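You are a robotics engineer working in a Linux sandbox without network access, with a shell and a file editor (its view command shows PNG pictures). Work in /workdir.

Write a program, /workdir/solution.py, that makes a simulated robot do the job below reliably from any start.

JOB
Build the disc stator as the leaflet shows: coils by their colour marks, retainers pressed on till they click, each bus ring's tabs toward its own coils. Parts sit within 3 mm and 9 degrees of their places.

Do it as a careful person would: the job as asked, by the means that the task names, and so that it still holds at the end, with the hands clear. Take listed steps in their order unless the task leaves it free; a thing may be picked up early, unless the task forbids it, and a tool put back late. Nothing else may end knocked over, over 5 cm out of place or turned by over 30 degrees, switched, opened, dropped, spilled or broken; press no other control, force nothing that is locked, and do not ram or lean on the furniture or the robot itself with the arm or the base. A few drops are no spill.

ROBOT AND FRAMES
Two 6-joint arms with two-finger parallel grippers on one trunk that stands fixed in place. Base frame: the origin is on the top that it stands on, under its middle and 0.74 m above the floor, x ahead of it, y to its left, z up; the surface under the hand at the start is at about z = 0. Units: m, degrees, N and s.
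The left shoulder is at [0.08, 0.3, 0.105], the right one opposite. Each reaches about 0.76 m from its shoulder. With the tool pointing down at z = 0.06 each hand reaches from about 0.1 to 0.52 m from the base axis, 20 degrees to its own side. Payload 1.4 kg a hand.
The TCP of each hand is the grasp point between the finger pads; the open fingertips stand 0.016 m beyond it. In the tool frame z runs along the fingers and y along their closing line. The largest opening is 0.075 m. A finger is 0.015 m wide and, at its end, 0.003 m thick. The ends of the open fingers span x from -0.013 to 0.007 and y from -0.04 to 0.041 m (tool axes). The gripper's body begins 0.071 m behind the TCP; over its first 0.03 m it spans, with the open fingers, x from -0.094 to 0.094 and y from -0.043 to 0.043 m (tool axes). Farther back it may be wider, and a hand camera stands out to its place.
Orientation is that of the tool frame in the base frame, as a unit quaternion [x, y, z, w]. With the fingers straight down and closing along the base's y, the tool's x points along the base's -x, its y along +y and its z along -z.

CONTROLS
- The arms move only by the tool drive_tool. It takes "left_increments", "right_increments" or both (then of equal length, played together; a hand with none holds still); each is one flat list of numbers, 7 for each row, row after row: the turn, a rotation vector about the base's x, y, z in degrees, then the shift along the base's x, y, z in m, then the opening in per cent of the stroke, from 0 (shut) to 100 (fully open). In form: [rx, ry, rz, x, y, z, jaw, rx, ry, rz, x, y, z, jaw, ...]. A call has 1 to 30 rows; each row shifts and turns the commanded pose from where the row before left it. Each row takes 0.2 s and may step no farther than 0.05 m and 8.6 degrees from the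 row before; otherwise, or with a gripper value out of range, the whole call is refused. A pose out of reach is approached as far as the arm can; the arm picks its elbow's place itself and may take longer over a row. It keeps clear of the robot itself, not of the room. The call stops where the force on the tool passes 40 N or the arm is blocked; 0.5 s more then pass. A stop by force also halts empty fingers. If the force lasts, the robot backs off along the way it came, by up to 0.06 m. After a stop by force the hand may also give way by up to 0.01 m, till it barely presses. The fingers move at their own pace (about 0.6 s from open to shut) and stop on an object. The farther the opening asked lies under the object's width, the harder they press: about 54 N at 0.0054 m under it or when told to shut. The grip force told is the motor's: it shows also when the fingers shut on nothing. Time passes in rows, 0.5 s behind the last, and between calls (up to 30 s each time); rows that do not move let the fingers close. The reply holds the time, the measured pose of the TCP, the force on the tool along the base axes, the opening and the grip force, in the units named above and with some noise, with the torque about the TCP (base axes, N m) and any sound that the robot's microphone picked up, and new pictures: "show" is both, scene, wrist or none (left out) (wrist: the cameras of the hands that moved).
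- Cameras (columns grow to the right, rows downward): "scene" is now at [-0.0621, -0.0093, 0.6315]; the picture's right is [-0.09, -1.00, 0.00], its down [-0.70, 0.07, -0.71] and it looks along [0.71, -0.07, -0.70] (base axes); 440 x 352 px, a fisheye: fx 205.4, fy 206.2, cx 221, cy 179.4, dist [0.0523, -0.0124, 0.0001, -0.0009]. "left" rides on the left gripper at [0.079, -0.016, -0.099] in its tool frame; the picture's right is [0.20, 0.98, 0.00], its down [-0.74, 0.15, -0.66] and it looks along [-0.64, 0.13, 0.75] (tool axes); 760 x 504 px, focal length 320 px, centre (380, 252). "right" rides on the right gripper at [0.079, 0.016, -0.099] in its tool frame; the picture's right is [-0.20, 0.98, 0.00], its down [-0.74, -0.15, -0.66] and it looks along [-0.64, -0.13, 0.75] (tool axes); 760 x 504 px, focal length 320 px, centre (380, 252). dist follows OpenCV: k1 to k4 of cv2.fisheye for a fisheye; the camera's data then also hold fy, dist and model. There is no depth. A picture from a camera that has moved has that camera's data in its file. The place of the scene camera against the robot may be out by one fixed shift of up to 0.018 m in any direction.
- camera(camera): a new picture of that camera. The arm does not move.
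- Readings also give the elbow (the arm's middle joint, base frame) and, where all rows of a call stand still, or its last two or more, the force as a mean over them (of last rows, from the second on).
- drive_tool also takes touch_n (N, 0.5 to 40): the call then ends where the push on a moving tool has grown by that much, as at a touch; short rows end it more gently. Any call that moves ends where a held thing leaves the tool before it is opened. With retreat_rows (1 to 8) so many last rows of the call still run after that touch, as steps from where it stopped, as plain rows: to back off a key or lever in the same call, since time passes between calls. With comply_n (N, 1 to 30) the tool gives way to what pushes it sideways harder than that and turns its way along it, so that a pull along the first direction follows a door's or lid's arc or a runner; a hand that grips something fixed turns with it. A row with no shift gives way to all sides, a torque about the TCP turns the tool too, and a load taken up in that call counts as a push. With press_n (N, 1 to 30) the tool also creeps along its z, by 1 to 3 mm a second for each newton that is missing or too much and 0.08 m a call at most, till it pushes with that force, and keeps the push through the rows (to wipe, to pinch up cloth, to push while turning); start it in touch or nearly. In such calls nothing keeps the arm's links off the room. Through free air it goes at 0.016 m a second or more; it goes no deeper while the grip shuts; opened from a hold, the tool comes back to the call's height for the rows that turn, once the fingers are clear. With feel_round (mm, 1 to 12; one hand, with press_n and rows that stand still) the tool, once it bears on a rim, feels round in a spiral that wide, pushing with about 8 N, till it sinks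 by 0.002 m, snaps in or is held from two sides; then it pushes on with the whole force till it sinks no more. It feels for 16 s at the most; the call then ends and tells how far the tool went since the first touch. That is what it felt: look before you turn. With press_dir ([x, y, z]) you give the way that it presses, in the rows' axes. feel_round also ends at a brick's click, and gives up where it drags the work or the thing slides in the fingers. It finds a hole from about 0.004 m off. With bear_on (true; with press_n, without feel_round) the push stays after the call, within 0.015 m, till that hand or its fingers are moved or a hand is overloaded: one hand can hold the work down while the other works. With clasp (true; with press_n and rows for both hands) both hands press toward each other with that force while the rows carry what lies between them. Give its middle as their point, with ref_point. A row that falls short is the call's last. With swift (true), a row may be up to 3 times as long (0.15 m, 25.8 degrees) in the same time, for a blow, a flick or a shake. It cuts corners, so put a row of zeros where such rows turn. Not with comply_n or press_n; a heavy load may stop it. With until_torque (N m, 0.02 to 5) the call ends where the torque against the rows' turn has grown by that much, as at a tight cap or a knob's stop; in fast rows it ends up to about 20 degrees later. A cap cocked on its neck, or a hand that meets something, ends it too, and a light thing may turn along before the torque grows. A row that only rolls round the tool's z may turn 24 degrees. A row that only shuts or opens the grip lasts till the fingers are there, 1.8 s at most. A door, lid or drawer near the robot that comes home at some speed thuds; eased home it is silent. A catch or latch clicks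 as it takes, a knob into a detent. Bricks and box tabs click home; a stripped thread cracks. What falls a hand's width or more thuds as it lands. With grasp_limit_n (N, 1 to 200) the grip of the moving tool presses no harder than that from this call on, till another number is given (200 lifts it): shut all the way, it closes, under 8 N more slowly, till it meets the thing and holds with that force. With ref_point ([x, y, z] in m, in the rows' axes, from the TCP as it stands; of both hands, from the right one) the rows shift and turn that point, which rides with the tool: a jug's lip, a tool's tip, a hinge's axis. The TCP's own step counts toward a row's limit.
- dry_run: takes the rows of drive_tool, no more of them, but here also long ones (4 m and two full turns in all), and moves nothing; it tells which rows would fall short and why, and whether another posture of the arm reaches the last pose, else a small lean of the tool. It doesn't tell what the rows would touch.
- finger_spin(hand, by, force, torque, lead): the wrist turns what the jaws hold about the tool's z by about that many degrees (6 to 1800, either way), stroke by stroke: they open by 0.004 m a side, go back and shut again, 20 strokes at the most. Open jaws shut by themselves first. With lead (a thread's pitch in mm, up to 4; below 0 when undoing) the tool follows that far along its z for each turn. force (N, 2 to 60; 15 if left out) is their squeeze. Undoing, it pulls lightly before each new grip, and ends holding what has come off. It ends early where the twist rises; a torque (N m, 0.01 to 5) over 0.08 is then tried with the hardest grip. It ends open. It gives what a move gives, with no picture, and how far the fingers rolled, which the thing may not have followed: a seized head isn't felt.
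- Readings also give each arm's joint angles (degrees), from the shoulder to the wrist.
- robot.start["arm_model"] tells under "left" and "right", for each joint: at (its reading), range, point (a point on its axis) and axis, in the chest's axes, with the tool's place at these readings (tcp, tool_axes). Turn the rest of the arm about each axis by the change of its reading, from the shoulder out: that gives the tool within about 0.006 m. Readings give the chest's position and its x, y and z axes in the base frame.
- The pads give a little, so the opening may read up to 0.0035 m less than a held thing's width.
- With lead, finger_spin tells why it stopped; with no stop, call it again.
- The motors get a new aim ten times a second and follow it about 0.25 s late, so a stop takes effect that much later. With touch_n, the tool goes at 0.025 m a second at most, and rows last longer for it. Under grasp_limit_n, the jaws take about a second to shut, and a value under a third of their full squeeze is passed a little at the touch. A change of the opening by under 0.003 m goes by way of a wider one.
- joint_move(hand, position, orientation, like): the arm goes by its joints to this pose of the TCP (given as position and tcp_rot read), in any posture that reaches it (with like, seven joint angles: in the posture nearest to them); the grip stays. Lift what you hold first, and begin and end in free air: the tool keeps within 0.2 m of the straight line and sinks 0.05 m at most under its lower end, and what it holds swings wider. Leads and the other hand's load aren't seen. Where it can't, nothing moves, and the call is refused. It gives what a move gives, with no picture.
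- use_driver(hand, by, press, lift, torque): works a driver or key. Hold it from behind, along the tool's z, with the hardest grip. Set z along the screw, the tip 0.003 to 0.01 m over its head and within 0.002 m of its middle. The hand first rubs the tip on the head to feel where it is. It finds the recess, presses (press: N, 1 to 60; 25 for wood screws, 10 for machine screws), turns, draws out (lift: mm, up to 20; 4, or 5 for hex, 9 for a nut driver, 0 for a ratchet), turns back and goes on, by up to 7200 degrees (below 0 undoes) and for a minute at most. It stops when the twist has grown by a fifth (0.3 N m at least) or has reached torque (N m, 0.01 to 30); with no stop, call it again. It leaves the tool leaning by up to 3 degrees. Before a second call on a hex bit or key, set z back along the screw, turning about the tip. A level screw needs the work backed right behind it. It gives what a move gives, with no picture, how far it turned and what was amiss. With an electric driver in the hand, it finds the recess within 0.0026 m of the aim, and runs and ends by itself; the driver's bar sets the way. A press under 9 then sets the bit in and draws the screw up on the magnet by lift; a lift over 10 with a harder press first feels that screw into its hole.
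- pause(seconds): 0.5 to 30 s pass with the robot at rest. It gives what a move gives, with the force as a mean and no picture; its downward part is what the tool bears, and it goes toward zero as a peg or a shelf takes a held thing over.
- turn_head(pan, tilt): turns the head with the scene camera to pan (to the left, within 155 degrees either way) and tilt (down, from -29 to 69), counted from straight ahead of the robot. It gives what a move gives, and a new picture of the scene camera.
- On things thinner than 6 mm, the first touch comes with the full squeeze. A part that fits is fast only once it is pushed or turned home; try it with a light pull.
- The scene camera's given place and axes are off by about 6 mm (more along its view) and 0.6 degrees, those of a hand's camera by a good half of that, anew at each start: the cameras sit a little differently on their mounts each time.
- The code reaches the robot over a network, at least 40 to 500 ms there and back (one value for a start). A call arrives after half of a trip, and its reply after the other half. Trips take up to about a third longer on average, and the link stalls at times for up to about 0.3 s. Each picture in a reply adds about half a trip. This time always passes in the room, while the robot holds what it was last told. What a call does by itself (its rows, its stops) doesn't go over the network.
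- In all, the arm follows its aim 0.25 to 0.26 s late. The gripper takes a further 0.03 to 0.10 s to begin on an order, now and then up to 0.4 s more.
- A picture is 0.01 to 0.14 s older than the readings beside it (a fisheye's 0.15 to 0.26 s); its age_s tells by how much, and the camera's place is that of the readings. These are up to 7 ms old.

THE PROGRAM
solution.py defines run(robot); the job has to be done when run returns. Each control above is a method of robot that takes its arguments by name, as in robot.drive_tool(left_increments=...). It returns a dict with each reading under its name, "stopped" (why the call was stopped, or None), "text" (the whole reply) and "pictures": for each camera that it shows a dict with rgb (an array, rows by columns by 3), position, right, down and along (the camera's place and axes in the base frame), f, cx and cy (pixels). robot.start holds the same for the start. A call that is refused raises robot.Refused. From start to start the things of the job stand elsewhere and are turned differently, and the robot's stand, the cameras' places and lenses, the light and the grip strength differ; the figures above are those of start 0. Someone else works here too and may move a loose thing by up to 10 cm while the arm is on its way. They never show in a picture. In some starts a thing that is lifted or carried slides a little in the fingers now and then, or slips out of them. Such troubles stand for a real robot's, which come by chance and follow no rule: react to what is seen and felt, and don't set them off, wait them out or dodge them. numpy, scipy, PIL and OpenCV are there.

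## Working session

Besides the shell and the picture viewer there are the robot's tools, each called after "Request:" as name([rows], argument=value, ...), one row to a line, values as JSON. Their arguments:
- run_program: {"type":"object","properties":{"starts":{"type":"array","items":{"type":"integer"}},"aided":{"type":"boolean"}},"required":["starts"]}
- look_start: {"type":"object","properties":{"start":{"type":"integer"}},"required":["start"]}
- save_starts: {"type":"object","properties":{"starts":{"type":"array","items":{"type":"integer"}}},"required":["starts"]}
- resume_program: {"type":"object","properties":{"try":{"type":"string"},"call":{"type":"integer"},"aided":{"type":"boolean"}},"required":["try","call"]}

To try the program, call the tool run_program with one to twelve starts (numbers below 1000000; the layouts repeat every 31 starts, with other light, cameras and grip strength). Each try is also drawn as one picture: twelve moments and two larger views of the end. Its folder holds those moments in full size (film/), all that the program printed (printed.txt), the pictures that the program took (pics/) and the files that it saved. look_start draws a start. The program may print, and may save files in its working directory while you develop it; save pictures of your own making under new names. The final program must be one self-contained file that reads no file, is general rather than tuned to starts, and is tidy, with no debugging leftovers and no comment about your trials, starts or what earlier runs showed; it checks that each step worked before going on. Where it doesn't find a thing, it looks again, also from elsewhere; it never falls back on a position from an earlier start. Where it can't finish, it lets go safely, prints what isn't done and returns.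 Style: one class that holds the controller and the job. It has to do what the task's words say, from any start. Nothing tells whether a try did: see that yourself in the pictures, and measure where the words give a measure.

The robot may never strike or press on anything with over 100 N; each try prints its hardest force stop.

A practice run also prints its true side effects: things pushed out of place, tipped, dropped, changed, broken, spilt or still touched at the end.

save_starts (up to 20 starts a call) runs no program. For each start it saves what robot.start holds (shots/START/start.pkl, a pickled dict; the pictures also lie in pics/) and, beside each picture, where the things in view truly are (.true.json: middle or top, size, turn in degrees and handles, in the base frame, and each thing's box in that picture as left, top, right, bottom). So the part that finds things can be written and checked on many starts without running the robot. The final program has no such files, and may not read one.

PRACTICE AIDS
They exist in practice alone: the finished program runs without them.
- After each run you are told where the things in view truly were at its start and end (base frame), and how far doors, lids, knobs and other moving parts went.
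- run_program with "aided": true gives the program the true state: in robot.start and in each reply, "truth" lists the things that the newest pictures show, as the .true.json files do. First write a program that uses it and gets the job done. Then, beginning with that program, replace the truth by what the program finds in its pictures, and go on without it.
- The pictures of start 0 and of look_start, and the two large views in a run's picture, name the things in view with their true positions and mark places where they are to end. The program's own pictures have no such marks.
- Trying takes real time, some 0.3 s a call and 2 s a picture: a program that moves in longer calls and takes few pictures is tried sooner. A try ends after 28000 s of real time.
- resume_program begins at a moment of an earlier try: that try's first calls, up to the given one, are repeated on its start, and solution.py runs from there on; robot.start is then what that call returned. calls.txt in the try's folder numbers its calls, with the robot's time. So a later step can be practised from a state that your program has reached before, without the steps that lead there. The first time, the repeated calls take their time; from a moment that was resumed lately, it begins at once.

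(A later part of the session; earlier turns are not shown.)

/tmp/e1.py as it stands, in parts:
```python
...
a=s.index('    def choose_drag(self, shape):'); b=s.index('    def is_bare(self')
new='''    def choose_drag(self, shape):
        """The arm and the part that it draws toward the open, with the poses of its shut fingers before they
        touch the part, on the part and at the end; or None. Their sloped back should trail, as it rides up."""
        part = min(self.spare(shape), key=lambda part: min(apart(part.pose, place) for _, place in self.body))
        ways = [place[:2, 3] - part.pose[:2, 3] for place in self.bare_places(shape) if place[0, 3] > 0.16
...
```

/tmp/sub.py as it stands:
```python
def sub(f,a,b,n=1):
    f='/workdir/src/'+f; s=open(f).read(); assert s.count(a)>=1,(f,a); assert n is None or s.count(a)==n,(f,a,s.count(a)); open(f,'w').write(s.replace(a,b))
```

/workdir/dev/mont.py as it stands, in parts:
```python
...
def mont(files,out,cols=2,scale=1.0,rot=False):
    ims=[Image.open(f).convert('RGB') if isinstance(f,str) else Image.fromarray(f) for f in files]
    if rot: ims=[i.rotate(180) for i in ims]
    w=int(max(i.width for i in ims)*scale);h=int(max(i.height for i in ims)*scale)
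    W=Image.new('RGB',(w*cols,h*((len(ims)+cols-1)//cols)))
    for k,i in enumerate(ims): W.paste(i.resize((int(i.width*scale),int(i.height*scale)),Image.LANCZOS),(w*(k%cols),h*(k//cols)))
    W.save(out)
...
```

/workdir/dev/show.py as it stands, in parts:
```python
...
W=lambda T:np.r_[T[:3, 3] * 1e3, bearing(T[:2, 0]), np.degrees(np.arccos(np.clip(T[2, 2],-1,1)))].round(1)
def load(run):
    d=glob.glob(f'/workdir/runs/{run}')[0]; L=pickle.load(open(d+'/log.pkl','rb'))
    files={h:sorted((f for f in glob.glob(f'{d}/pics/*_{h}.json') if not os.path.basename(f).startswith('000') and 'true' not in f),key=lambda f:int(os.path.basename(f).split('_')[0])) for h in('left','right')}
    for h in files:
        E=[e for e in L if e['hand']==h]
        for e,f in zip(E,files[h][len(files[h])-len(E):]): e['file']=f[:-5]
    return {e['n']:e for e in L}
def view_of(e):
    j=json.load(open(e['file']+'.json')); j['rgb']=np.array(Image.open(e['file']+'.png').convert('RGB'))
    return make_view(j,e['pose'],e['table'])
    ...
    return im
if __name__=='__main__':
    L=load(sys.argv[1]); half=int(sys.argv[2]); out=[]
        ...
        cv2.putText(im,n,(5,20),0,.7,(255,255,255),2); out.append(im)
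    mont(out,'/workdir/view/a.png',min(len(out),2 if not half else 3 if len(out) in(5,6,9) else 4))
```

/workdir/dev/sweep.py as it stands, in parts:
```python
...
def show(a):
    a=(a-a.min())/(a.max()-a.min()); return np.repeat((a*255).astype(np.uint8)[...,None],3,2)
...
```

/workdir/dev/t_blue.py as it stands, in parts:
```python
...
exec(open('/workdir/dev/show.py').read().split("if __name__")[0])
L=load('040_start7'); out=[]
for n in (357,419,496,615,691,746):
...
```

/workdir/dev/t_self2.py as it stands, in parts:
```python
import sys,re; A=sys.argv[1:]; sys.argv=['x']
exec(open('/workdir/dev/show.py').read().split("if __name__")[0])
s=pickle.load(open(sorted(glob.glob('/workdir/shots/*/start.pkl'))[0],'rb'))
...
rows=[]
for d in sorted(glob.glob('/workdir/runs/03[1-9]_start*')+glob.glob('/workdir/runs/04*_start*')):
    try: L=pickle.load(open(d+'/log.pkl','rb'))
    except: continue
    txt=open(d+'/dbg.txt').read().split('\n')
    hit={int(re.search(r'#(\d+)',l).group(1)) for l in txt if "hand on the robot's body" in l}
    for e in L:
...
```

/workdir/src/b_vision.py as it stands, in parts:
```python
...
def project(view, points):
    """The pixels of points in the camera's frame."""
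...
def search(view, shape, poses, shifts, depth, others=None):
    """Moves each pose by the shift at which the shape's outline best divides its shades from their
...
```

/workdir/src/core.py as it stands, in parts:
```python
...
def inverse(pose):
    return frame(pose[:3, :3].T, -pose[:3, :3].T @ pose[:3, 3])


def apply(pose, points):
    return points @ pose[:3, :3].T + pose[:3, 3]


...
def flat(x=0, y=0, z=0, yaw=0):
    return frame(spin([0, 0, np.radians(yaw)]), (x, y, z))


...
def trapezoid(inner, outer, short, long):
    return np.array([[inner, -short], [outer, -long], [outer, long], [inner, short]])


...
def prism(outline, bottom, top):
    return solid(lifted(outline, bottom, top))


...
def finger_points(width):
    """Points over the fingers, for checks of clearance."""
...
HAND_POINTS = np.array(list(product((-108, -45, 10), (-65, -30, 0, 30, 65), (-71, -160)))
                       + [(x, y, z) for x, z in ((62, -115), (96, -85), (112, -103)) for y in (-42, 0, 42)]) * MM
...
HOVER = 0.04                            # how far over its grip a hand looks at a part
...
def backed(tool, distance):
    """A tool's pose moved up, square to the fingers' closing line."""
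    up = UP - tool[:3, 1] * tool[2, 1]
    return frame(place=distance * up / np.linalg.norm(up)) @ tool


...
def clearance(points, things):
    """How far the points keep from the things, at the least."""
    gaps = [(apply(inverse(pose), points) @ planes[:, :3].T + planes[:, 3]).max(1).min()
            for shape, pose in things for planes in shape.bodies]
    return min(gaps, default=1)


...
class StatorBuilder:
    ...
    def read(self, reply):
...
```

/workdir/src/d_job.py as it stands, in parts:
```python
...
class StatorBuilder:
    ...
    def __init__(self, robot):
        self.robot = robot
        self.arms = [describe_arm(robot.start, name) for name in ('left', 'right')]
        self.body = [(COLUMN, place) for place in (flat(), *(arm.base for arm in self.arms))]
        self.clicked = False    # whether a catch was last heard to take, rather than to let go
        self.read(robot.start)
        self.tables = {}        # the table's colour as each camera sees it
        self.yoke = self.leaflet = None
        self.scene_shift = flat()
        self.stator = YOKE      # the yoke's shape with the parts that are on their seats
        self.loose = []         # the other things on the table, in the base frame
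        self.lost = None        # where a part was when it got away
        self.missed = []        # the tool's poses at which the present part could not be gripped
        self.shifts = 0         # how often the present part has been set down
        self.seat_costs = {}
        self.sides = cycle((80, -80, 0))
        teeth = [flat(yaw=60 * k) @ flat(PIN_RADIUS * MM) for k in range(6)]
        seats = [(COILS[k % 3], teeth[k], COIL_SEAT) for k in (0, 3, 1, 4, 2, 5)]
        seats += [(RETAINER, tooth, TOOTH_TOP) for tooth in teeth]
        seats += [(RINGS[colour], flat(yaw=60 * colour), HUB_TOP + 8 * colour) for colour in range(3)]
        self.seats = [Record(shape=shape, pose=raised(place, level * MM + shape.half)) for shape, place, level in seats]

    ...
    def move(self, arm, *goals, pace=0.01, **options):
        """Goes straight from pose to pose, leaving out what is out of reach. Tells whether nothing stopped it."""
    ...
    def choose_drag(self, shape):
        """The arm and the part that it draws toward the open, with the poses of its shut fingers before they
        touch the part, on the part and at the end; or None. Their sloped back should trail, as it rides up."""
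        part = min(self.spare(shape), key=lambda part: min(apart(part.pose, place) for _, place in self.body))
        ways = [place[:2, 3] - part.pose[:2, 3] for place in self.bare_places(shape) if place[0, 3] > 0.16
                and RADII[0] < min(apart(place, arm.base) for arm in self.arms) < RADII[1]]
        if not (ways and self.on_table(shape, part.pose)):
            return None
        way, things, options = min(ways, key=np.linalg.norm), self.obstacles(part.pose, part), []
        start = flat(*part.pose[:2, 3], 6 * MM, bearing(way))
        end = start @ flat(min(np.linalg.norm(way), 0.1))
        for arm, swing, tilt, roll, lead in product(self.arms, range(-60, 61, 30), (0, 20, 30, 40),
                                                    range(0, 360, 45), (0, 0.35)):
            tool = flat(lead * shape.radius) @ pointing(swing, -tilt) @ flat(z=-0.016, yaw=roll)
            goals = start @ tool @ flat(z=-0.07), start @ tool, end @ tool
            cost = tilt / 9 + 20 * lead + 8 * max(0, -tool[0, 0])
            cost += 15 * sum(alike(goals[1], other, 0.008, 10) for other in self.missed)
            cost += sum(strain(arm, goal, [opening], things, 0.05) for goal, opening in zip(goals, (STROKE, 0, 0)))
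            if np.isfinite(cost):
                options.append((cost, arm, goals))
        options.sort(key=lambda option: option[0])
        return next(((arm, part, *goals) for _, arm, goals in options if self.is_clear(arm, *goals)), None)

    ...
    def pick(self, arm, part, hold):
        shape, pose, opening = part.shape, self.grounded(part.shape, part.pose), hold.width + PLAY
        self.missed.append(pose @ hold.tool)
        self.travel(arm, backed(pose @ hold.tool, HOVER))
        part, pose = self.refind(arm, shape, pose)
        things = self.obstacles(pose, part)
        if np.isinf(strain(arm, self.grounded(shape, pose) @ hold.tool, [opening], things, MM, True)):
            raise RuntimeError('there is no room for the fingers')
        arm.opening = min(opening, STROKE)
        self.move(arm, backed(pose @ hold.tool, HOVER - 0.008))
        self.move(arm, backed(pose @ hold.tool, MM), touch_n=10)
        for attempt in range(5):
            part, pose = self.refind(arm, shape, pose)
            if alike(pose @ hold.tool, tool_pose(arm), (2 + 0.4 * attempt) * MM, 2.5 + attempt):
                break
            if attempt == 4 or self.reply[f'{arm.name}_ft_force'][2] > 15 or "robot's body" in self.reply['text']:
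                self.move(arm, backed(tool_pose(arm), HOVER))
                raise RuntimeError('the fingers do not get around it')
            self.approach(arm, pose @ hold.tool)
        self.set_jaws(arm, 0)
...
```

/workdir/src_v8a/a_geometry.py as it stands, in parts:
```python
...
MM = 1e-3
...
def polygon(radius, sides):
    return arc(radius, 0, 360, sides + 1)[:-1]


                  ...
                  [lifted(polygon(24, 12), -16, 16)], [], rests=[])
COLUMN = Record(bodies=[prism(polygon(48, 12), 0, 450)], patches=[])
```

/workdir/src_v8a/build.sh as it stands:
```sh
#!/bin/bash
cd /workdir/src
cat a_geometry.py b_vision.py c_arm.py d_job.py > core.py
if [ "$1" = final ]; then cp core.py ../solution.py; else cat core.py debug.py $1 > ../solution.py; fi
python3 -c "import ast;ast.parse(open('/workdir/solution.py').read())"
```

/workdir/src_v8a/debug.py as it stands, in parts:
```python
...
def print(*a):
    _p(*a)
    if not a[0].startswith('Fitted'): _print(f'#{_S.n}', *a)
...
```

```bash
cd /workdir; cat > dev/t_self3.py <<'EOF'
import sys,re; A=sys.argv[1:]; sys.argv=['x']
exec(open('/workdir/dev/show.py').read().split("if __name__")[0])
out=[]
for d,n in (('040_start2',440),('040_start7',691),('040_start7',746),('040_start7',357),('033_start135',657),('040_start5',329)):
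    L=load(d); e=L[n]; v=view_of(e); sgn=np.sign(e['tool'][1,3])
    xs=np.linspace(0.2,-0.05,500); ys=sgn*0.3+np.linspace(0.15,-0.15,600)
    P=np.stack(np.meshgrid(xs,ys,[0.004],indexing='ij'),-1).reshape(500,600,3)
    px=project(v,apply(inverse(v.pose),P)).astype(np.float32)
    im=np.clip(cv2.remap(v.rgb,px[...,0],px[...,1],cv2.INTER_LINEAR)*1.6,0,255).astype(np.uint8)
    for x in np.arange(0,0.2,0.05): cv2.line(im,(0,int((0.2-x)*2000)),(600,int((0.2-x)*2000)),(255,255,0),1); cv2.putText(im,'%.2f'%x,(2,int((0.2-x)*2000)-2),0,.4,(255,255,0))
    for y in np.arange(-0.1,0.11,0.05): cv2.line(im,(int((0.15-y)*2000),0),(int((0.15-y)*2000),500),(255,255,0),1); cv2.putText(im,'%.2f'%(y+sgn*.3),(int((0.15-y)*2000)+2,10),0,.4,(255,255,0))
    out.append(im)
mont(out,'/workdir/view/a.png',3)
for d in sorted(glob.glob('/workdir/runs/03[1-9]_start*')+glob.glob('/workdir/runs/04*_start*')):
    try: L=pickle.load(open(d+'/log.pkl','rb'))
    except: continue
    hit={int(re.search(r'#(\d+)',l).group(1)) for l in open(d+'/dbg.txt') if "hand on the robot's body" in l}; seen=set()
    for e in L:
        k=tuple((e['tool'][:3,3]/0.008).round())
        if e['n']-1 in hit and k not in seen:
            seen.add(k); w=e['width']/2+0.0015
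            print(os.path.basename(d),e['n'],(apply(e['tool'],np.array([[0,w,0.016],[0,-w,0.016]]))*1e3).round().tolist())
EOF
python3 dev/t_self3.py
```

```text
033_start135 657 [[75.0, -187.0, 32.0], [112.0, -235.0, 34.0]]
033_start135 973 [[113.0, -214.0, 59.0], [61.0, -186.0, 62.0]]
033_start135 1018 [[78.0, -186.0, 38.0], [114.0, -233.0, 39.0]]
033_start135 1087 [[73.0, -188.0, 44.0], [111.0, -238.0, 46.0]]
033_start135 1089 [[73.0, -188.0, 44.0], [111.0, -238.0, 46.0]]
038_start4 451 [[125.0, 236.0, 56.0], [96.0, 198.0, 59.0]]
038_start4 453 [[124.0, 234.0, 55.0], [94.0, 196.0, 59.0]]
038_start4 512 [[134.0, 241.0, 56.0], [103.0, 204.0, 59.0]]
038_start4 533 [[133.0, 240.0, 54.0], [103.0, 202.0, 56.0]]
038_start4 576 [[138.0, 244.0, 56.0], [107.0, 207.0, 57.0]]
038_start4 684 [[123.0, 229.0, 52.0], [93.0, 191.0, 56.0]]
038_start4 686 [[124.0, 227.0, 52.0], [94.0, 189.0, 56.0]]
```

View /workdir/view/a.png

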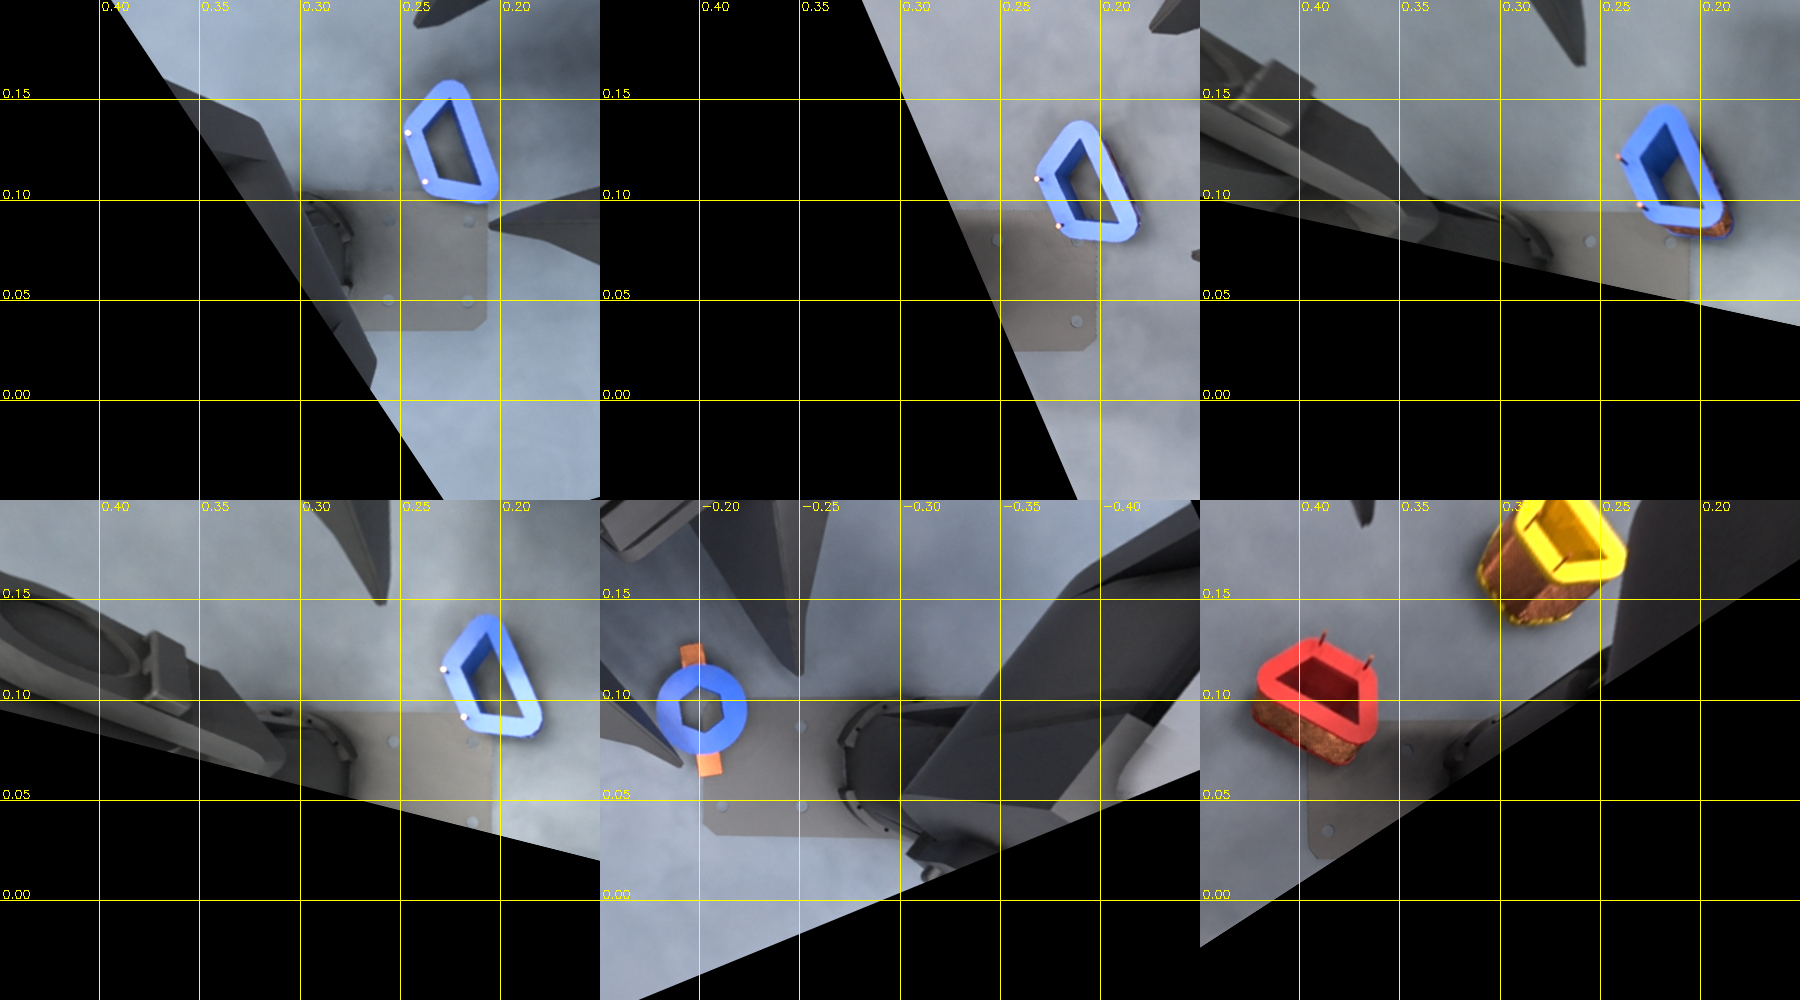

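```bash
cd /workdir; cat > dev/t_self4.py <<'EOF'
import sys,re; A=sys.argv[1:]; sys.argv=['x']
exec(open('/workdir/dev/show.py').read().split("if __name__")[0])
B=Record(bodies=[prism(trapezoid(-36,36,100,100),0,57)]); T=[(B,flat(.06,.3)),(B,flat(.06,-.3))]
rows=[]
for d in sorted(glob.glob('/workdir/runs/03[1-9]_start*')+glob.glob('/workdir/runs/04*_start*')):
    try: L=pickle.load(open(d+'/log.pkl','rb'))
    except: continue
    txt=open(d+'/dbg.txt').read().split('\n')
    hit={int(re.search(r'#(\d+)',l).group(1)) for l in txt if "hand on the robot's body" in l}; seen=set()
    for e in L:
        if e['tool'][0,3]>0.2: continue
        g=clearance(apply(e['tool'],np.vstack([HAND_POINTS,finger_points(round(e['width'],3))])),T); h=e['n']-1 in hit or e['n']-2 in hit
        k=(h,int(g*400))
        if (g<0.012 or h) and k not in seen: seen.add(k); rows.append((round(g*1e3,1),os.path.basename(d),e['n'],'HIT' if h else '',W(e['tool'])))
for r in sorted(rows,key=lambda r:r[0]): print(*r)
EOF
python3 dev/t_self4.py
```

```text
-10.4 035_start5 109  [109.7 196.3  30.5  95.1 141.5]
-9.3 035_start6 108 HIT [108.3 195.6  35.9  95.4 142.8]
-6.6 038_start7 104  [ 97.5 194.7  43.8 105.8 146.4]
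-3.1 038_start6 185  [ 131.6 -379.6   55.5  132.6  148.5]
-2.7 040_start2 440  [132.9 213.   68.5 110.8 152. ]
-2.6 038_start5 99  [ 128.9 -215.3   65.1 -127.3  148.3]
-1.5 040_start2 443 HIT [132.2 210.8  70.4 110.5 151.3]
-0.3 033_start135 501  [  94.5 -200.6   72.5 -173.   140.4]
0.7 035_start7 127  [ 123.4 -391.5   56.6  124.1  144.2]
0.8 040_start2 796  [ 137.6 -201.5   28.3   58.4  155.2]
1.2 038_start4 451 HIT [120.7 210.1  67.6 137.  129.8]
1.2 039_start2 819  [ 138.  -201.6   30.1   58.7  154.5]
1.2 039_start6 620  [ 101.7 -199.3   40.4 -146.4  142.1]
1.5 039_start7 205  [100.3 204.3  63.6 154.3 142. ]
2.0 038_start2 833  [ 138.9 -201.5   30.3   58.8  154.7]
2.2 035_start2 551  [ 139.4 -201.5   28.3   58.   155.6]
2.3 033_start126 501  [ 138.9 -203.6   27.6   58.4  155.1]
2.4 038_start4 550  [129.7 220.   71.2 140.2 141.3]
2.6 038_start1 646  [ 117.6 -394.2   62.4  154.2  142.2]
2.9 033_start126 494  [ 140.2 -204.8   57.3   59.9  156.4]
2.9 038_start6 616  [ 111.5 -204.3   62.1 -158.7  142.5]
3.1 038_start4 453 HIT [118.4 208.2  68.2 136.8 132.4]
3.1 039_start2 814  [ 139.3 -204.1   56.8   59.8  156.1]
3.6 039_start6 617  [ 100.5 -200.    25.3 -146.3  142. ]
3.8 040_start2 789  [ 139.5 -204.7   59.4   59.9  155.9]
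3.9 035_start2 544  [ 139.2 -202.2   58.7   60.   156. ]
4.6 038_start2 195  [  91.6 -407.2   29.6  106.2  148.1]
4.6 039_start8 228  [ 135.7  365.2   33.1 -141.2  142. ]
4.8 031_start110 562  [ 129.9 -173.    59.9  146.   168.4]
4.9 038_start3 97  [131.1 210.8  74.  127.8 148.4]
4.9 038_start4 94  [134.  210.5  73.3 130.1 148.2]
4.9 040_start5 716  [ 147.  -360.3   62.4   94.5  141.9]
5.1 031_start108 524  [ 147.2 -211.    27.2  139.   155.6]
6.1 032_start112 122  [ 81.9 153.5  78.3   8.8 168.4]
6.1 038_start3 129  [ 107.7 -403.2   56.5  114.1  148.3]
6.1 039_start3 544  [ 156.3 -323.8   20.8   91.1  151.3]
6.4 038_start4 574  [129.2 220.1  68.4 139.2 148.8]
6.4 038_start5 844  [ 130.1 -366.3   61.6  159.8  141.6]
6.4 039_start8 225  [ 139.5  363.7   65.9 -140.1  141.8]
6.4 040_start2 801  [ 132.7 -209.1   56.3   58.1  153.8]
6.7 038_start1 163  [130.  223.5  80.6 131.3 148.3]
6.7 038_start4 572 HIT [129.7 219.5  70.  138.4 147.7]
6.7 039_start2 826  [ 133.3 -211.8   58.8   57.7  153.6]
6.8 040_start5 224  [125.2 210.7  33.2 155.4 150.1]
6.9 033_start135 685  [  89.7 -195.    66.6 -117.3  149.7]
6.9 039_start7 375  [ 99.4 192.8  68.9 154.2 142.1]
7.4 040_start10 636  [ 143.4 -230.5   59.1 -127.8  149.6]
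7.5 040_start9 314  [ 112.4  401.3   69.7 -146.4  151.3]
7.8 038_start4 159  [ 141.3 -377.8   55.7  136.9  148.3]
8.4 038_start1 131  [ 142.4 -208.9   56.6 -132.6  148.4]
8.7 039_start7 202  [101.2 194.6  66.9 154.3 142.4]
8.8 038_start0 124  [122.1 198.8  74.3 120.8 148.3]
9.0 033_start135 543 HIT [ 102.2 -204.7   57.3 -143.7  141.8]
9.0 038_start6 610  [ 105.5 -206.5   60.3 -159.3  141.6]
9.4 040_start5 719  [ 144.8 -358.    22.1   94.4  141.7]
9.5 032_start112 125  [ 82.7 150.7  31.1   8.2 168. ]
9.9 033_start135 545  [ 101.9 -204.2   57.2 -143.8  141.3]
10.1 031_start108 521  [ 143.  -214.1   59.5  138.7  156.1]
10.4 040_start9 311  [ 108.9  399.    33.8 -146.4  150.3]
10.5 038_start6 153  [ 114.7 -194.9   64.6 -117.4  148.6]
10.6 033_start135 765 HIT [ 104.6 -202.9   57.  -143.4  141.7]
11.0 038_start5 187  [144.9 215.4  73.5 135.3 148.6]
11.1 039_start5 667  [ 123.  -206.    59.5 -175.   142.3]
11.1 039_start8 231  [ 137.7  367.5   67.5 -141.   143.1]
11.3 031_start102 471  [ 60.1 -90.9  58.5 149.7 142.3]
11.3 033_start135 655  [ 104.2 -202.1   51.4 -143.4  141.9]
11.4 032_start120 71  [168.9 200.1  30.7  44.9 179.6]
11.5 040_start2 141  [141.6 202.7  60.3 130.3 148.7]
11.7 039_start6 614  [  99.6 -198.8   60.1 -147.1  141.8]
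11.9 040_start12 575  [ 137.8  383.6   62.6 -151.2  150. ]
```

```bash
cd /workdir/src; cat > /tmp/e3.py <<'EOF'
exec(open('/tmp/sub.py').read())
sub('a_geometry.py','''COLUMN = Record(bodies=[prism(polygon(48, 12), 0, 450)], patches=[])
''','''MAST = Record(bodies=[prism(polygon(48, 12), 0, 450)], patches=[])
ARM_BASE = Record(bodies=MAST.bodies + [prism(trapezoid(-38, 38, 102, 102), 0, 60)], patches=[])
''')
sub('d_job.py','''self.body = [(COLUMN, place) for place in (flat(), *(arm.base for arm in self.arms))]''','''self.body = [(MAST, flat())] + [(ARM_BASE, arm.base) for arm in self.arms]''')
sub('d_job.py','''        self.move(arm, backed(pose @ hold.tool, HOVER - 0.008))
        self.move(arm, backed(pose @ hold.tool, MM), touch_n=10)
''','''        if self.move(arm, backed(pose @ hold.tool, HOVER - 0.008), touch_n=15):
            self.move(arm, backed(pose @ hold.tool, MM), touch_n=10)
''')
sub('d_job.py','range(0, 360, 45), (0, 0.35)):','range(0, 360, 45), (0, 0.3, 0.55)):')
EOF
python3 /tmp/e3.py; grep -n COLUMN *.py | grep -v core; ./build.sh exp_i.py; cat ../dev/t_plan.py; ls ../shots | tr '\n' ' '
```

```text
import pickle,time,json,sys
exec(open('/workdir/src/core.py').read())
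np.set_printoptions(suppress=True,linewidth=200,precision=2)
def truth(s):
    th={}
    for c in ['scene','left','right']:
        for t in json.load(open(f'/workdir/shots/{s}/pics/000_{c}.true.json'))['things']: th[(t['name'],tuple(t['centre']))]=t
    return list(th.values())
class R:
    Refused=KeyError
S={x.name:x for x in COILS+RINGS}; S['coil retainer']=RETAINER
def setup(s,seed=None,tumble=0):
    r=R(); r.start=pickle.load(open(f'/workdir/shots/{s}/start.pkl','rb')); b=StatorBuilder(r)
    b.leaflet=flat(0.9,0); b.is_clear=lambda *a:True; g=np.random.default_rng((seed or 0)*100+s)
    for t in truth(s):
        p=flat(*t['centre'][:2],yaw=t['yaw'])
        if 'yoke' in t['name']: b.yoke=p
        elif 'leaf' in t['name']: b.leaflet=flat(*t['centre'][:2],yaw=t['yaw']+90)@flat(-0.0965)
        elif t['name'] in S:
            sh=S[t['name']]; up=UP
            if g.random()<tumble: up=sh.rests[g.choice([1,-1]) if sh is RETAINER else g.integers(len(sh.rests))].up
            b.loose.append(Record(shape=sh,pose=standing(sh,p@aligning(up,UP)),view=None))
    if b.yoke is None:
        p=r.start['pictures']['scene']; b.yoke=b.find_yoke(make_view(p,given_pose(p)))
    if seed is not None:
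        for a in b.arms: a.bias=np.radians(g.normal(size=6)*[.6,.6,1,2.5,2,2])
    return b
def play(b):
    msg=[]; worst=0
    while b.seats:
        shape=b.seats[0].shape; b.shifts=0; b.missed=[]
        if not b.spare(shape): b.seats=[x for x in b.seats if x.shape is not shape]; msg.append('-'); continue
        for n in range(8):
            b.seat_costs={}; b.look_at=lambda *a:None; t=time.time()
            try: arm,part,hold=b.choose_part(shape)
            except (RuntimeError,TypeError) as e:
                msg.append('\n  FAIL %s %s\n'%(shape.name,[(p.pose[:2,3]*1e3,p.pose[2,:3]) for p in b.spare(shape)])); b.seats=[x for x in b.seats if x.shape is not shape]; break
            worst=max(worst,time.time()-t); t=time.time()
            b.forget(part); pitch=np.degrees(np.arcsin(-(part.pose@hold.tool)[2,0]))
            arm.held=Record(shape=part.shape,pose=inverse(hold.tool),width=hold.width)
            seat=b.choose_seat(arm,part.shape,hold.tool,hold.width)
            tag=('!' if part.shape is not shape else '')+arm.name[0]+('%.0f'%pitch if abs(pitch)>1 else '')+('(%.0f)'%hold.cost if hold.cost>8 else '')
            if not hold.direct or part.shape is not shape:
                spot=b.choose_spot(arm); b.record(part.shape,spot.final); b.shifts+=1; msg.append(tag+'>'); arm.held=None
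                worst=max(worst,time.time()-t)
            else:
                b.seats=[o for o in b.seats if o is not seat.seat]; b.stator=joined([(b.stator,flat()),(shape,seat.pose)]); msg.append(tag+('[%.0f]'%seat.cost if seat.cost>3 else '')+' '); arm.held=None
                break
        else: msg.append('LOOP'); b.seats=b.seats[1:]
    return ''.join(msg),worst
if __name__=='__main__':
  seed=int(sys.argv[1]); tumble=float(sys.argv[2])
  for s in eval(sys.argv[3]):
    b=setup(s,seed,tumble); t=time.time(); m,w=play(b)
    print(s,m,'%.0fs worst %.1f'%(time.time()-t,w),flush=True)
0 1 10 11 12 13 14 15 16 17 18 19 2 20 21 22 23 24 25 26 27 28 29 3 30 4 5 6 7 8 9 
```

```bash
cd /workdir; (python3 dev/t_plan.py 1 0 "range(31)" > /tmp/new1.txt &  sed 's#/workdir/src/core.py#/workdir/src_v8a/core.py#' dev/t_plan.py > /tmp/t_plan_old.py; python3 /tmp/t_plan_old.py 1 0 "range(31)" > /tmp/old1.txt; wait); sed -i 's/ *[0-9]*s worst.*//' /tmp/new1.txt /tmp/old1.txt; diff /tmp/old1.txt /tmp/new1.txt
```

```text
3c3
< 2 l l(12)>l l l-15(17)>l l -r l r l l r24 r12 r[3] l24(14)
---
> 2 l l(12)>l l l-15(17)>l l -r l r l l r24 r12 r[3] r-30(24)>l
8c8
< 7 l -l l l l(13)>l l l l l l l-15 r(12)>l r(12)>l r(14)>l
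---
> 7 l -l l l l(13)>l l l l l l l-15 r(12)>l r(12)>l r-15(25)>l
18c18
< 17 l l24 l l12 l -l l l l l l-15(15) r24 r24(13) l12(8)
---
> 17 l l24 l l12 l -l l l l l l-15(15) r24 r24(13) r12(10)[4]
28c28
< 27 l l l l l l(12)>l l l l l r12 r24 r12 r(8)[5] r12(8)
---
> 27 l l(12)>l l l l l(12)>l l l l l r12 r24 r12 r-15(8) r12(8)
```

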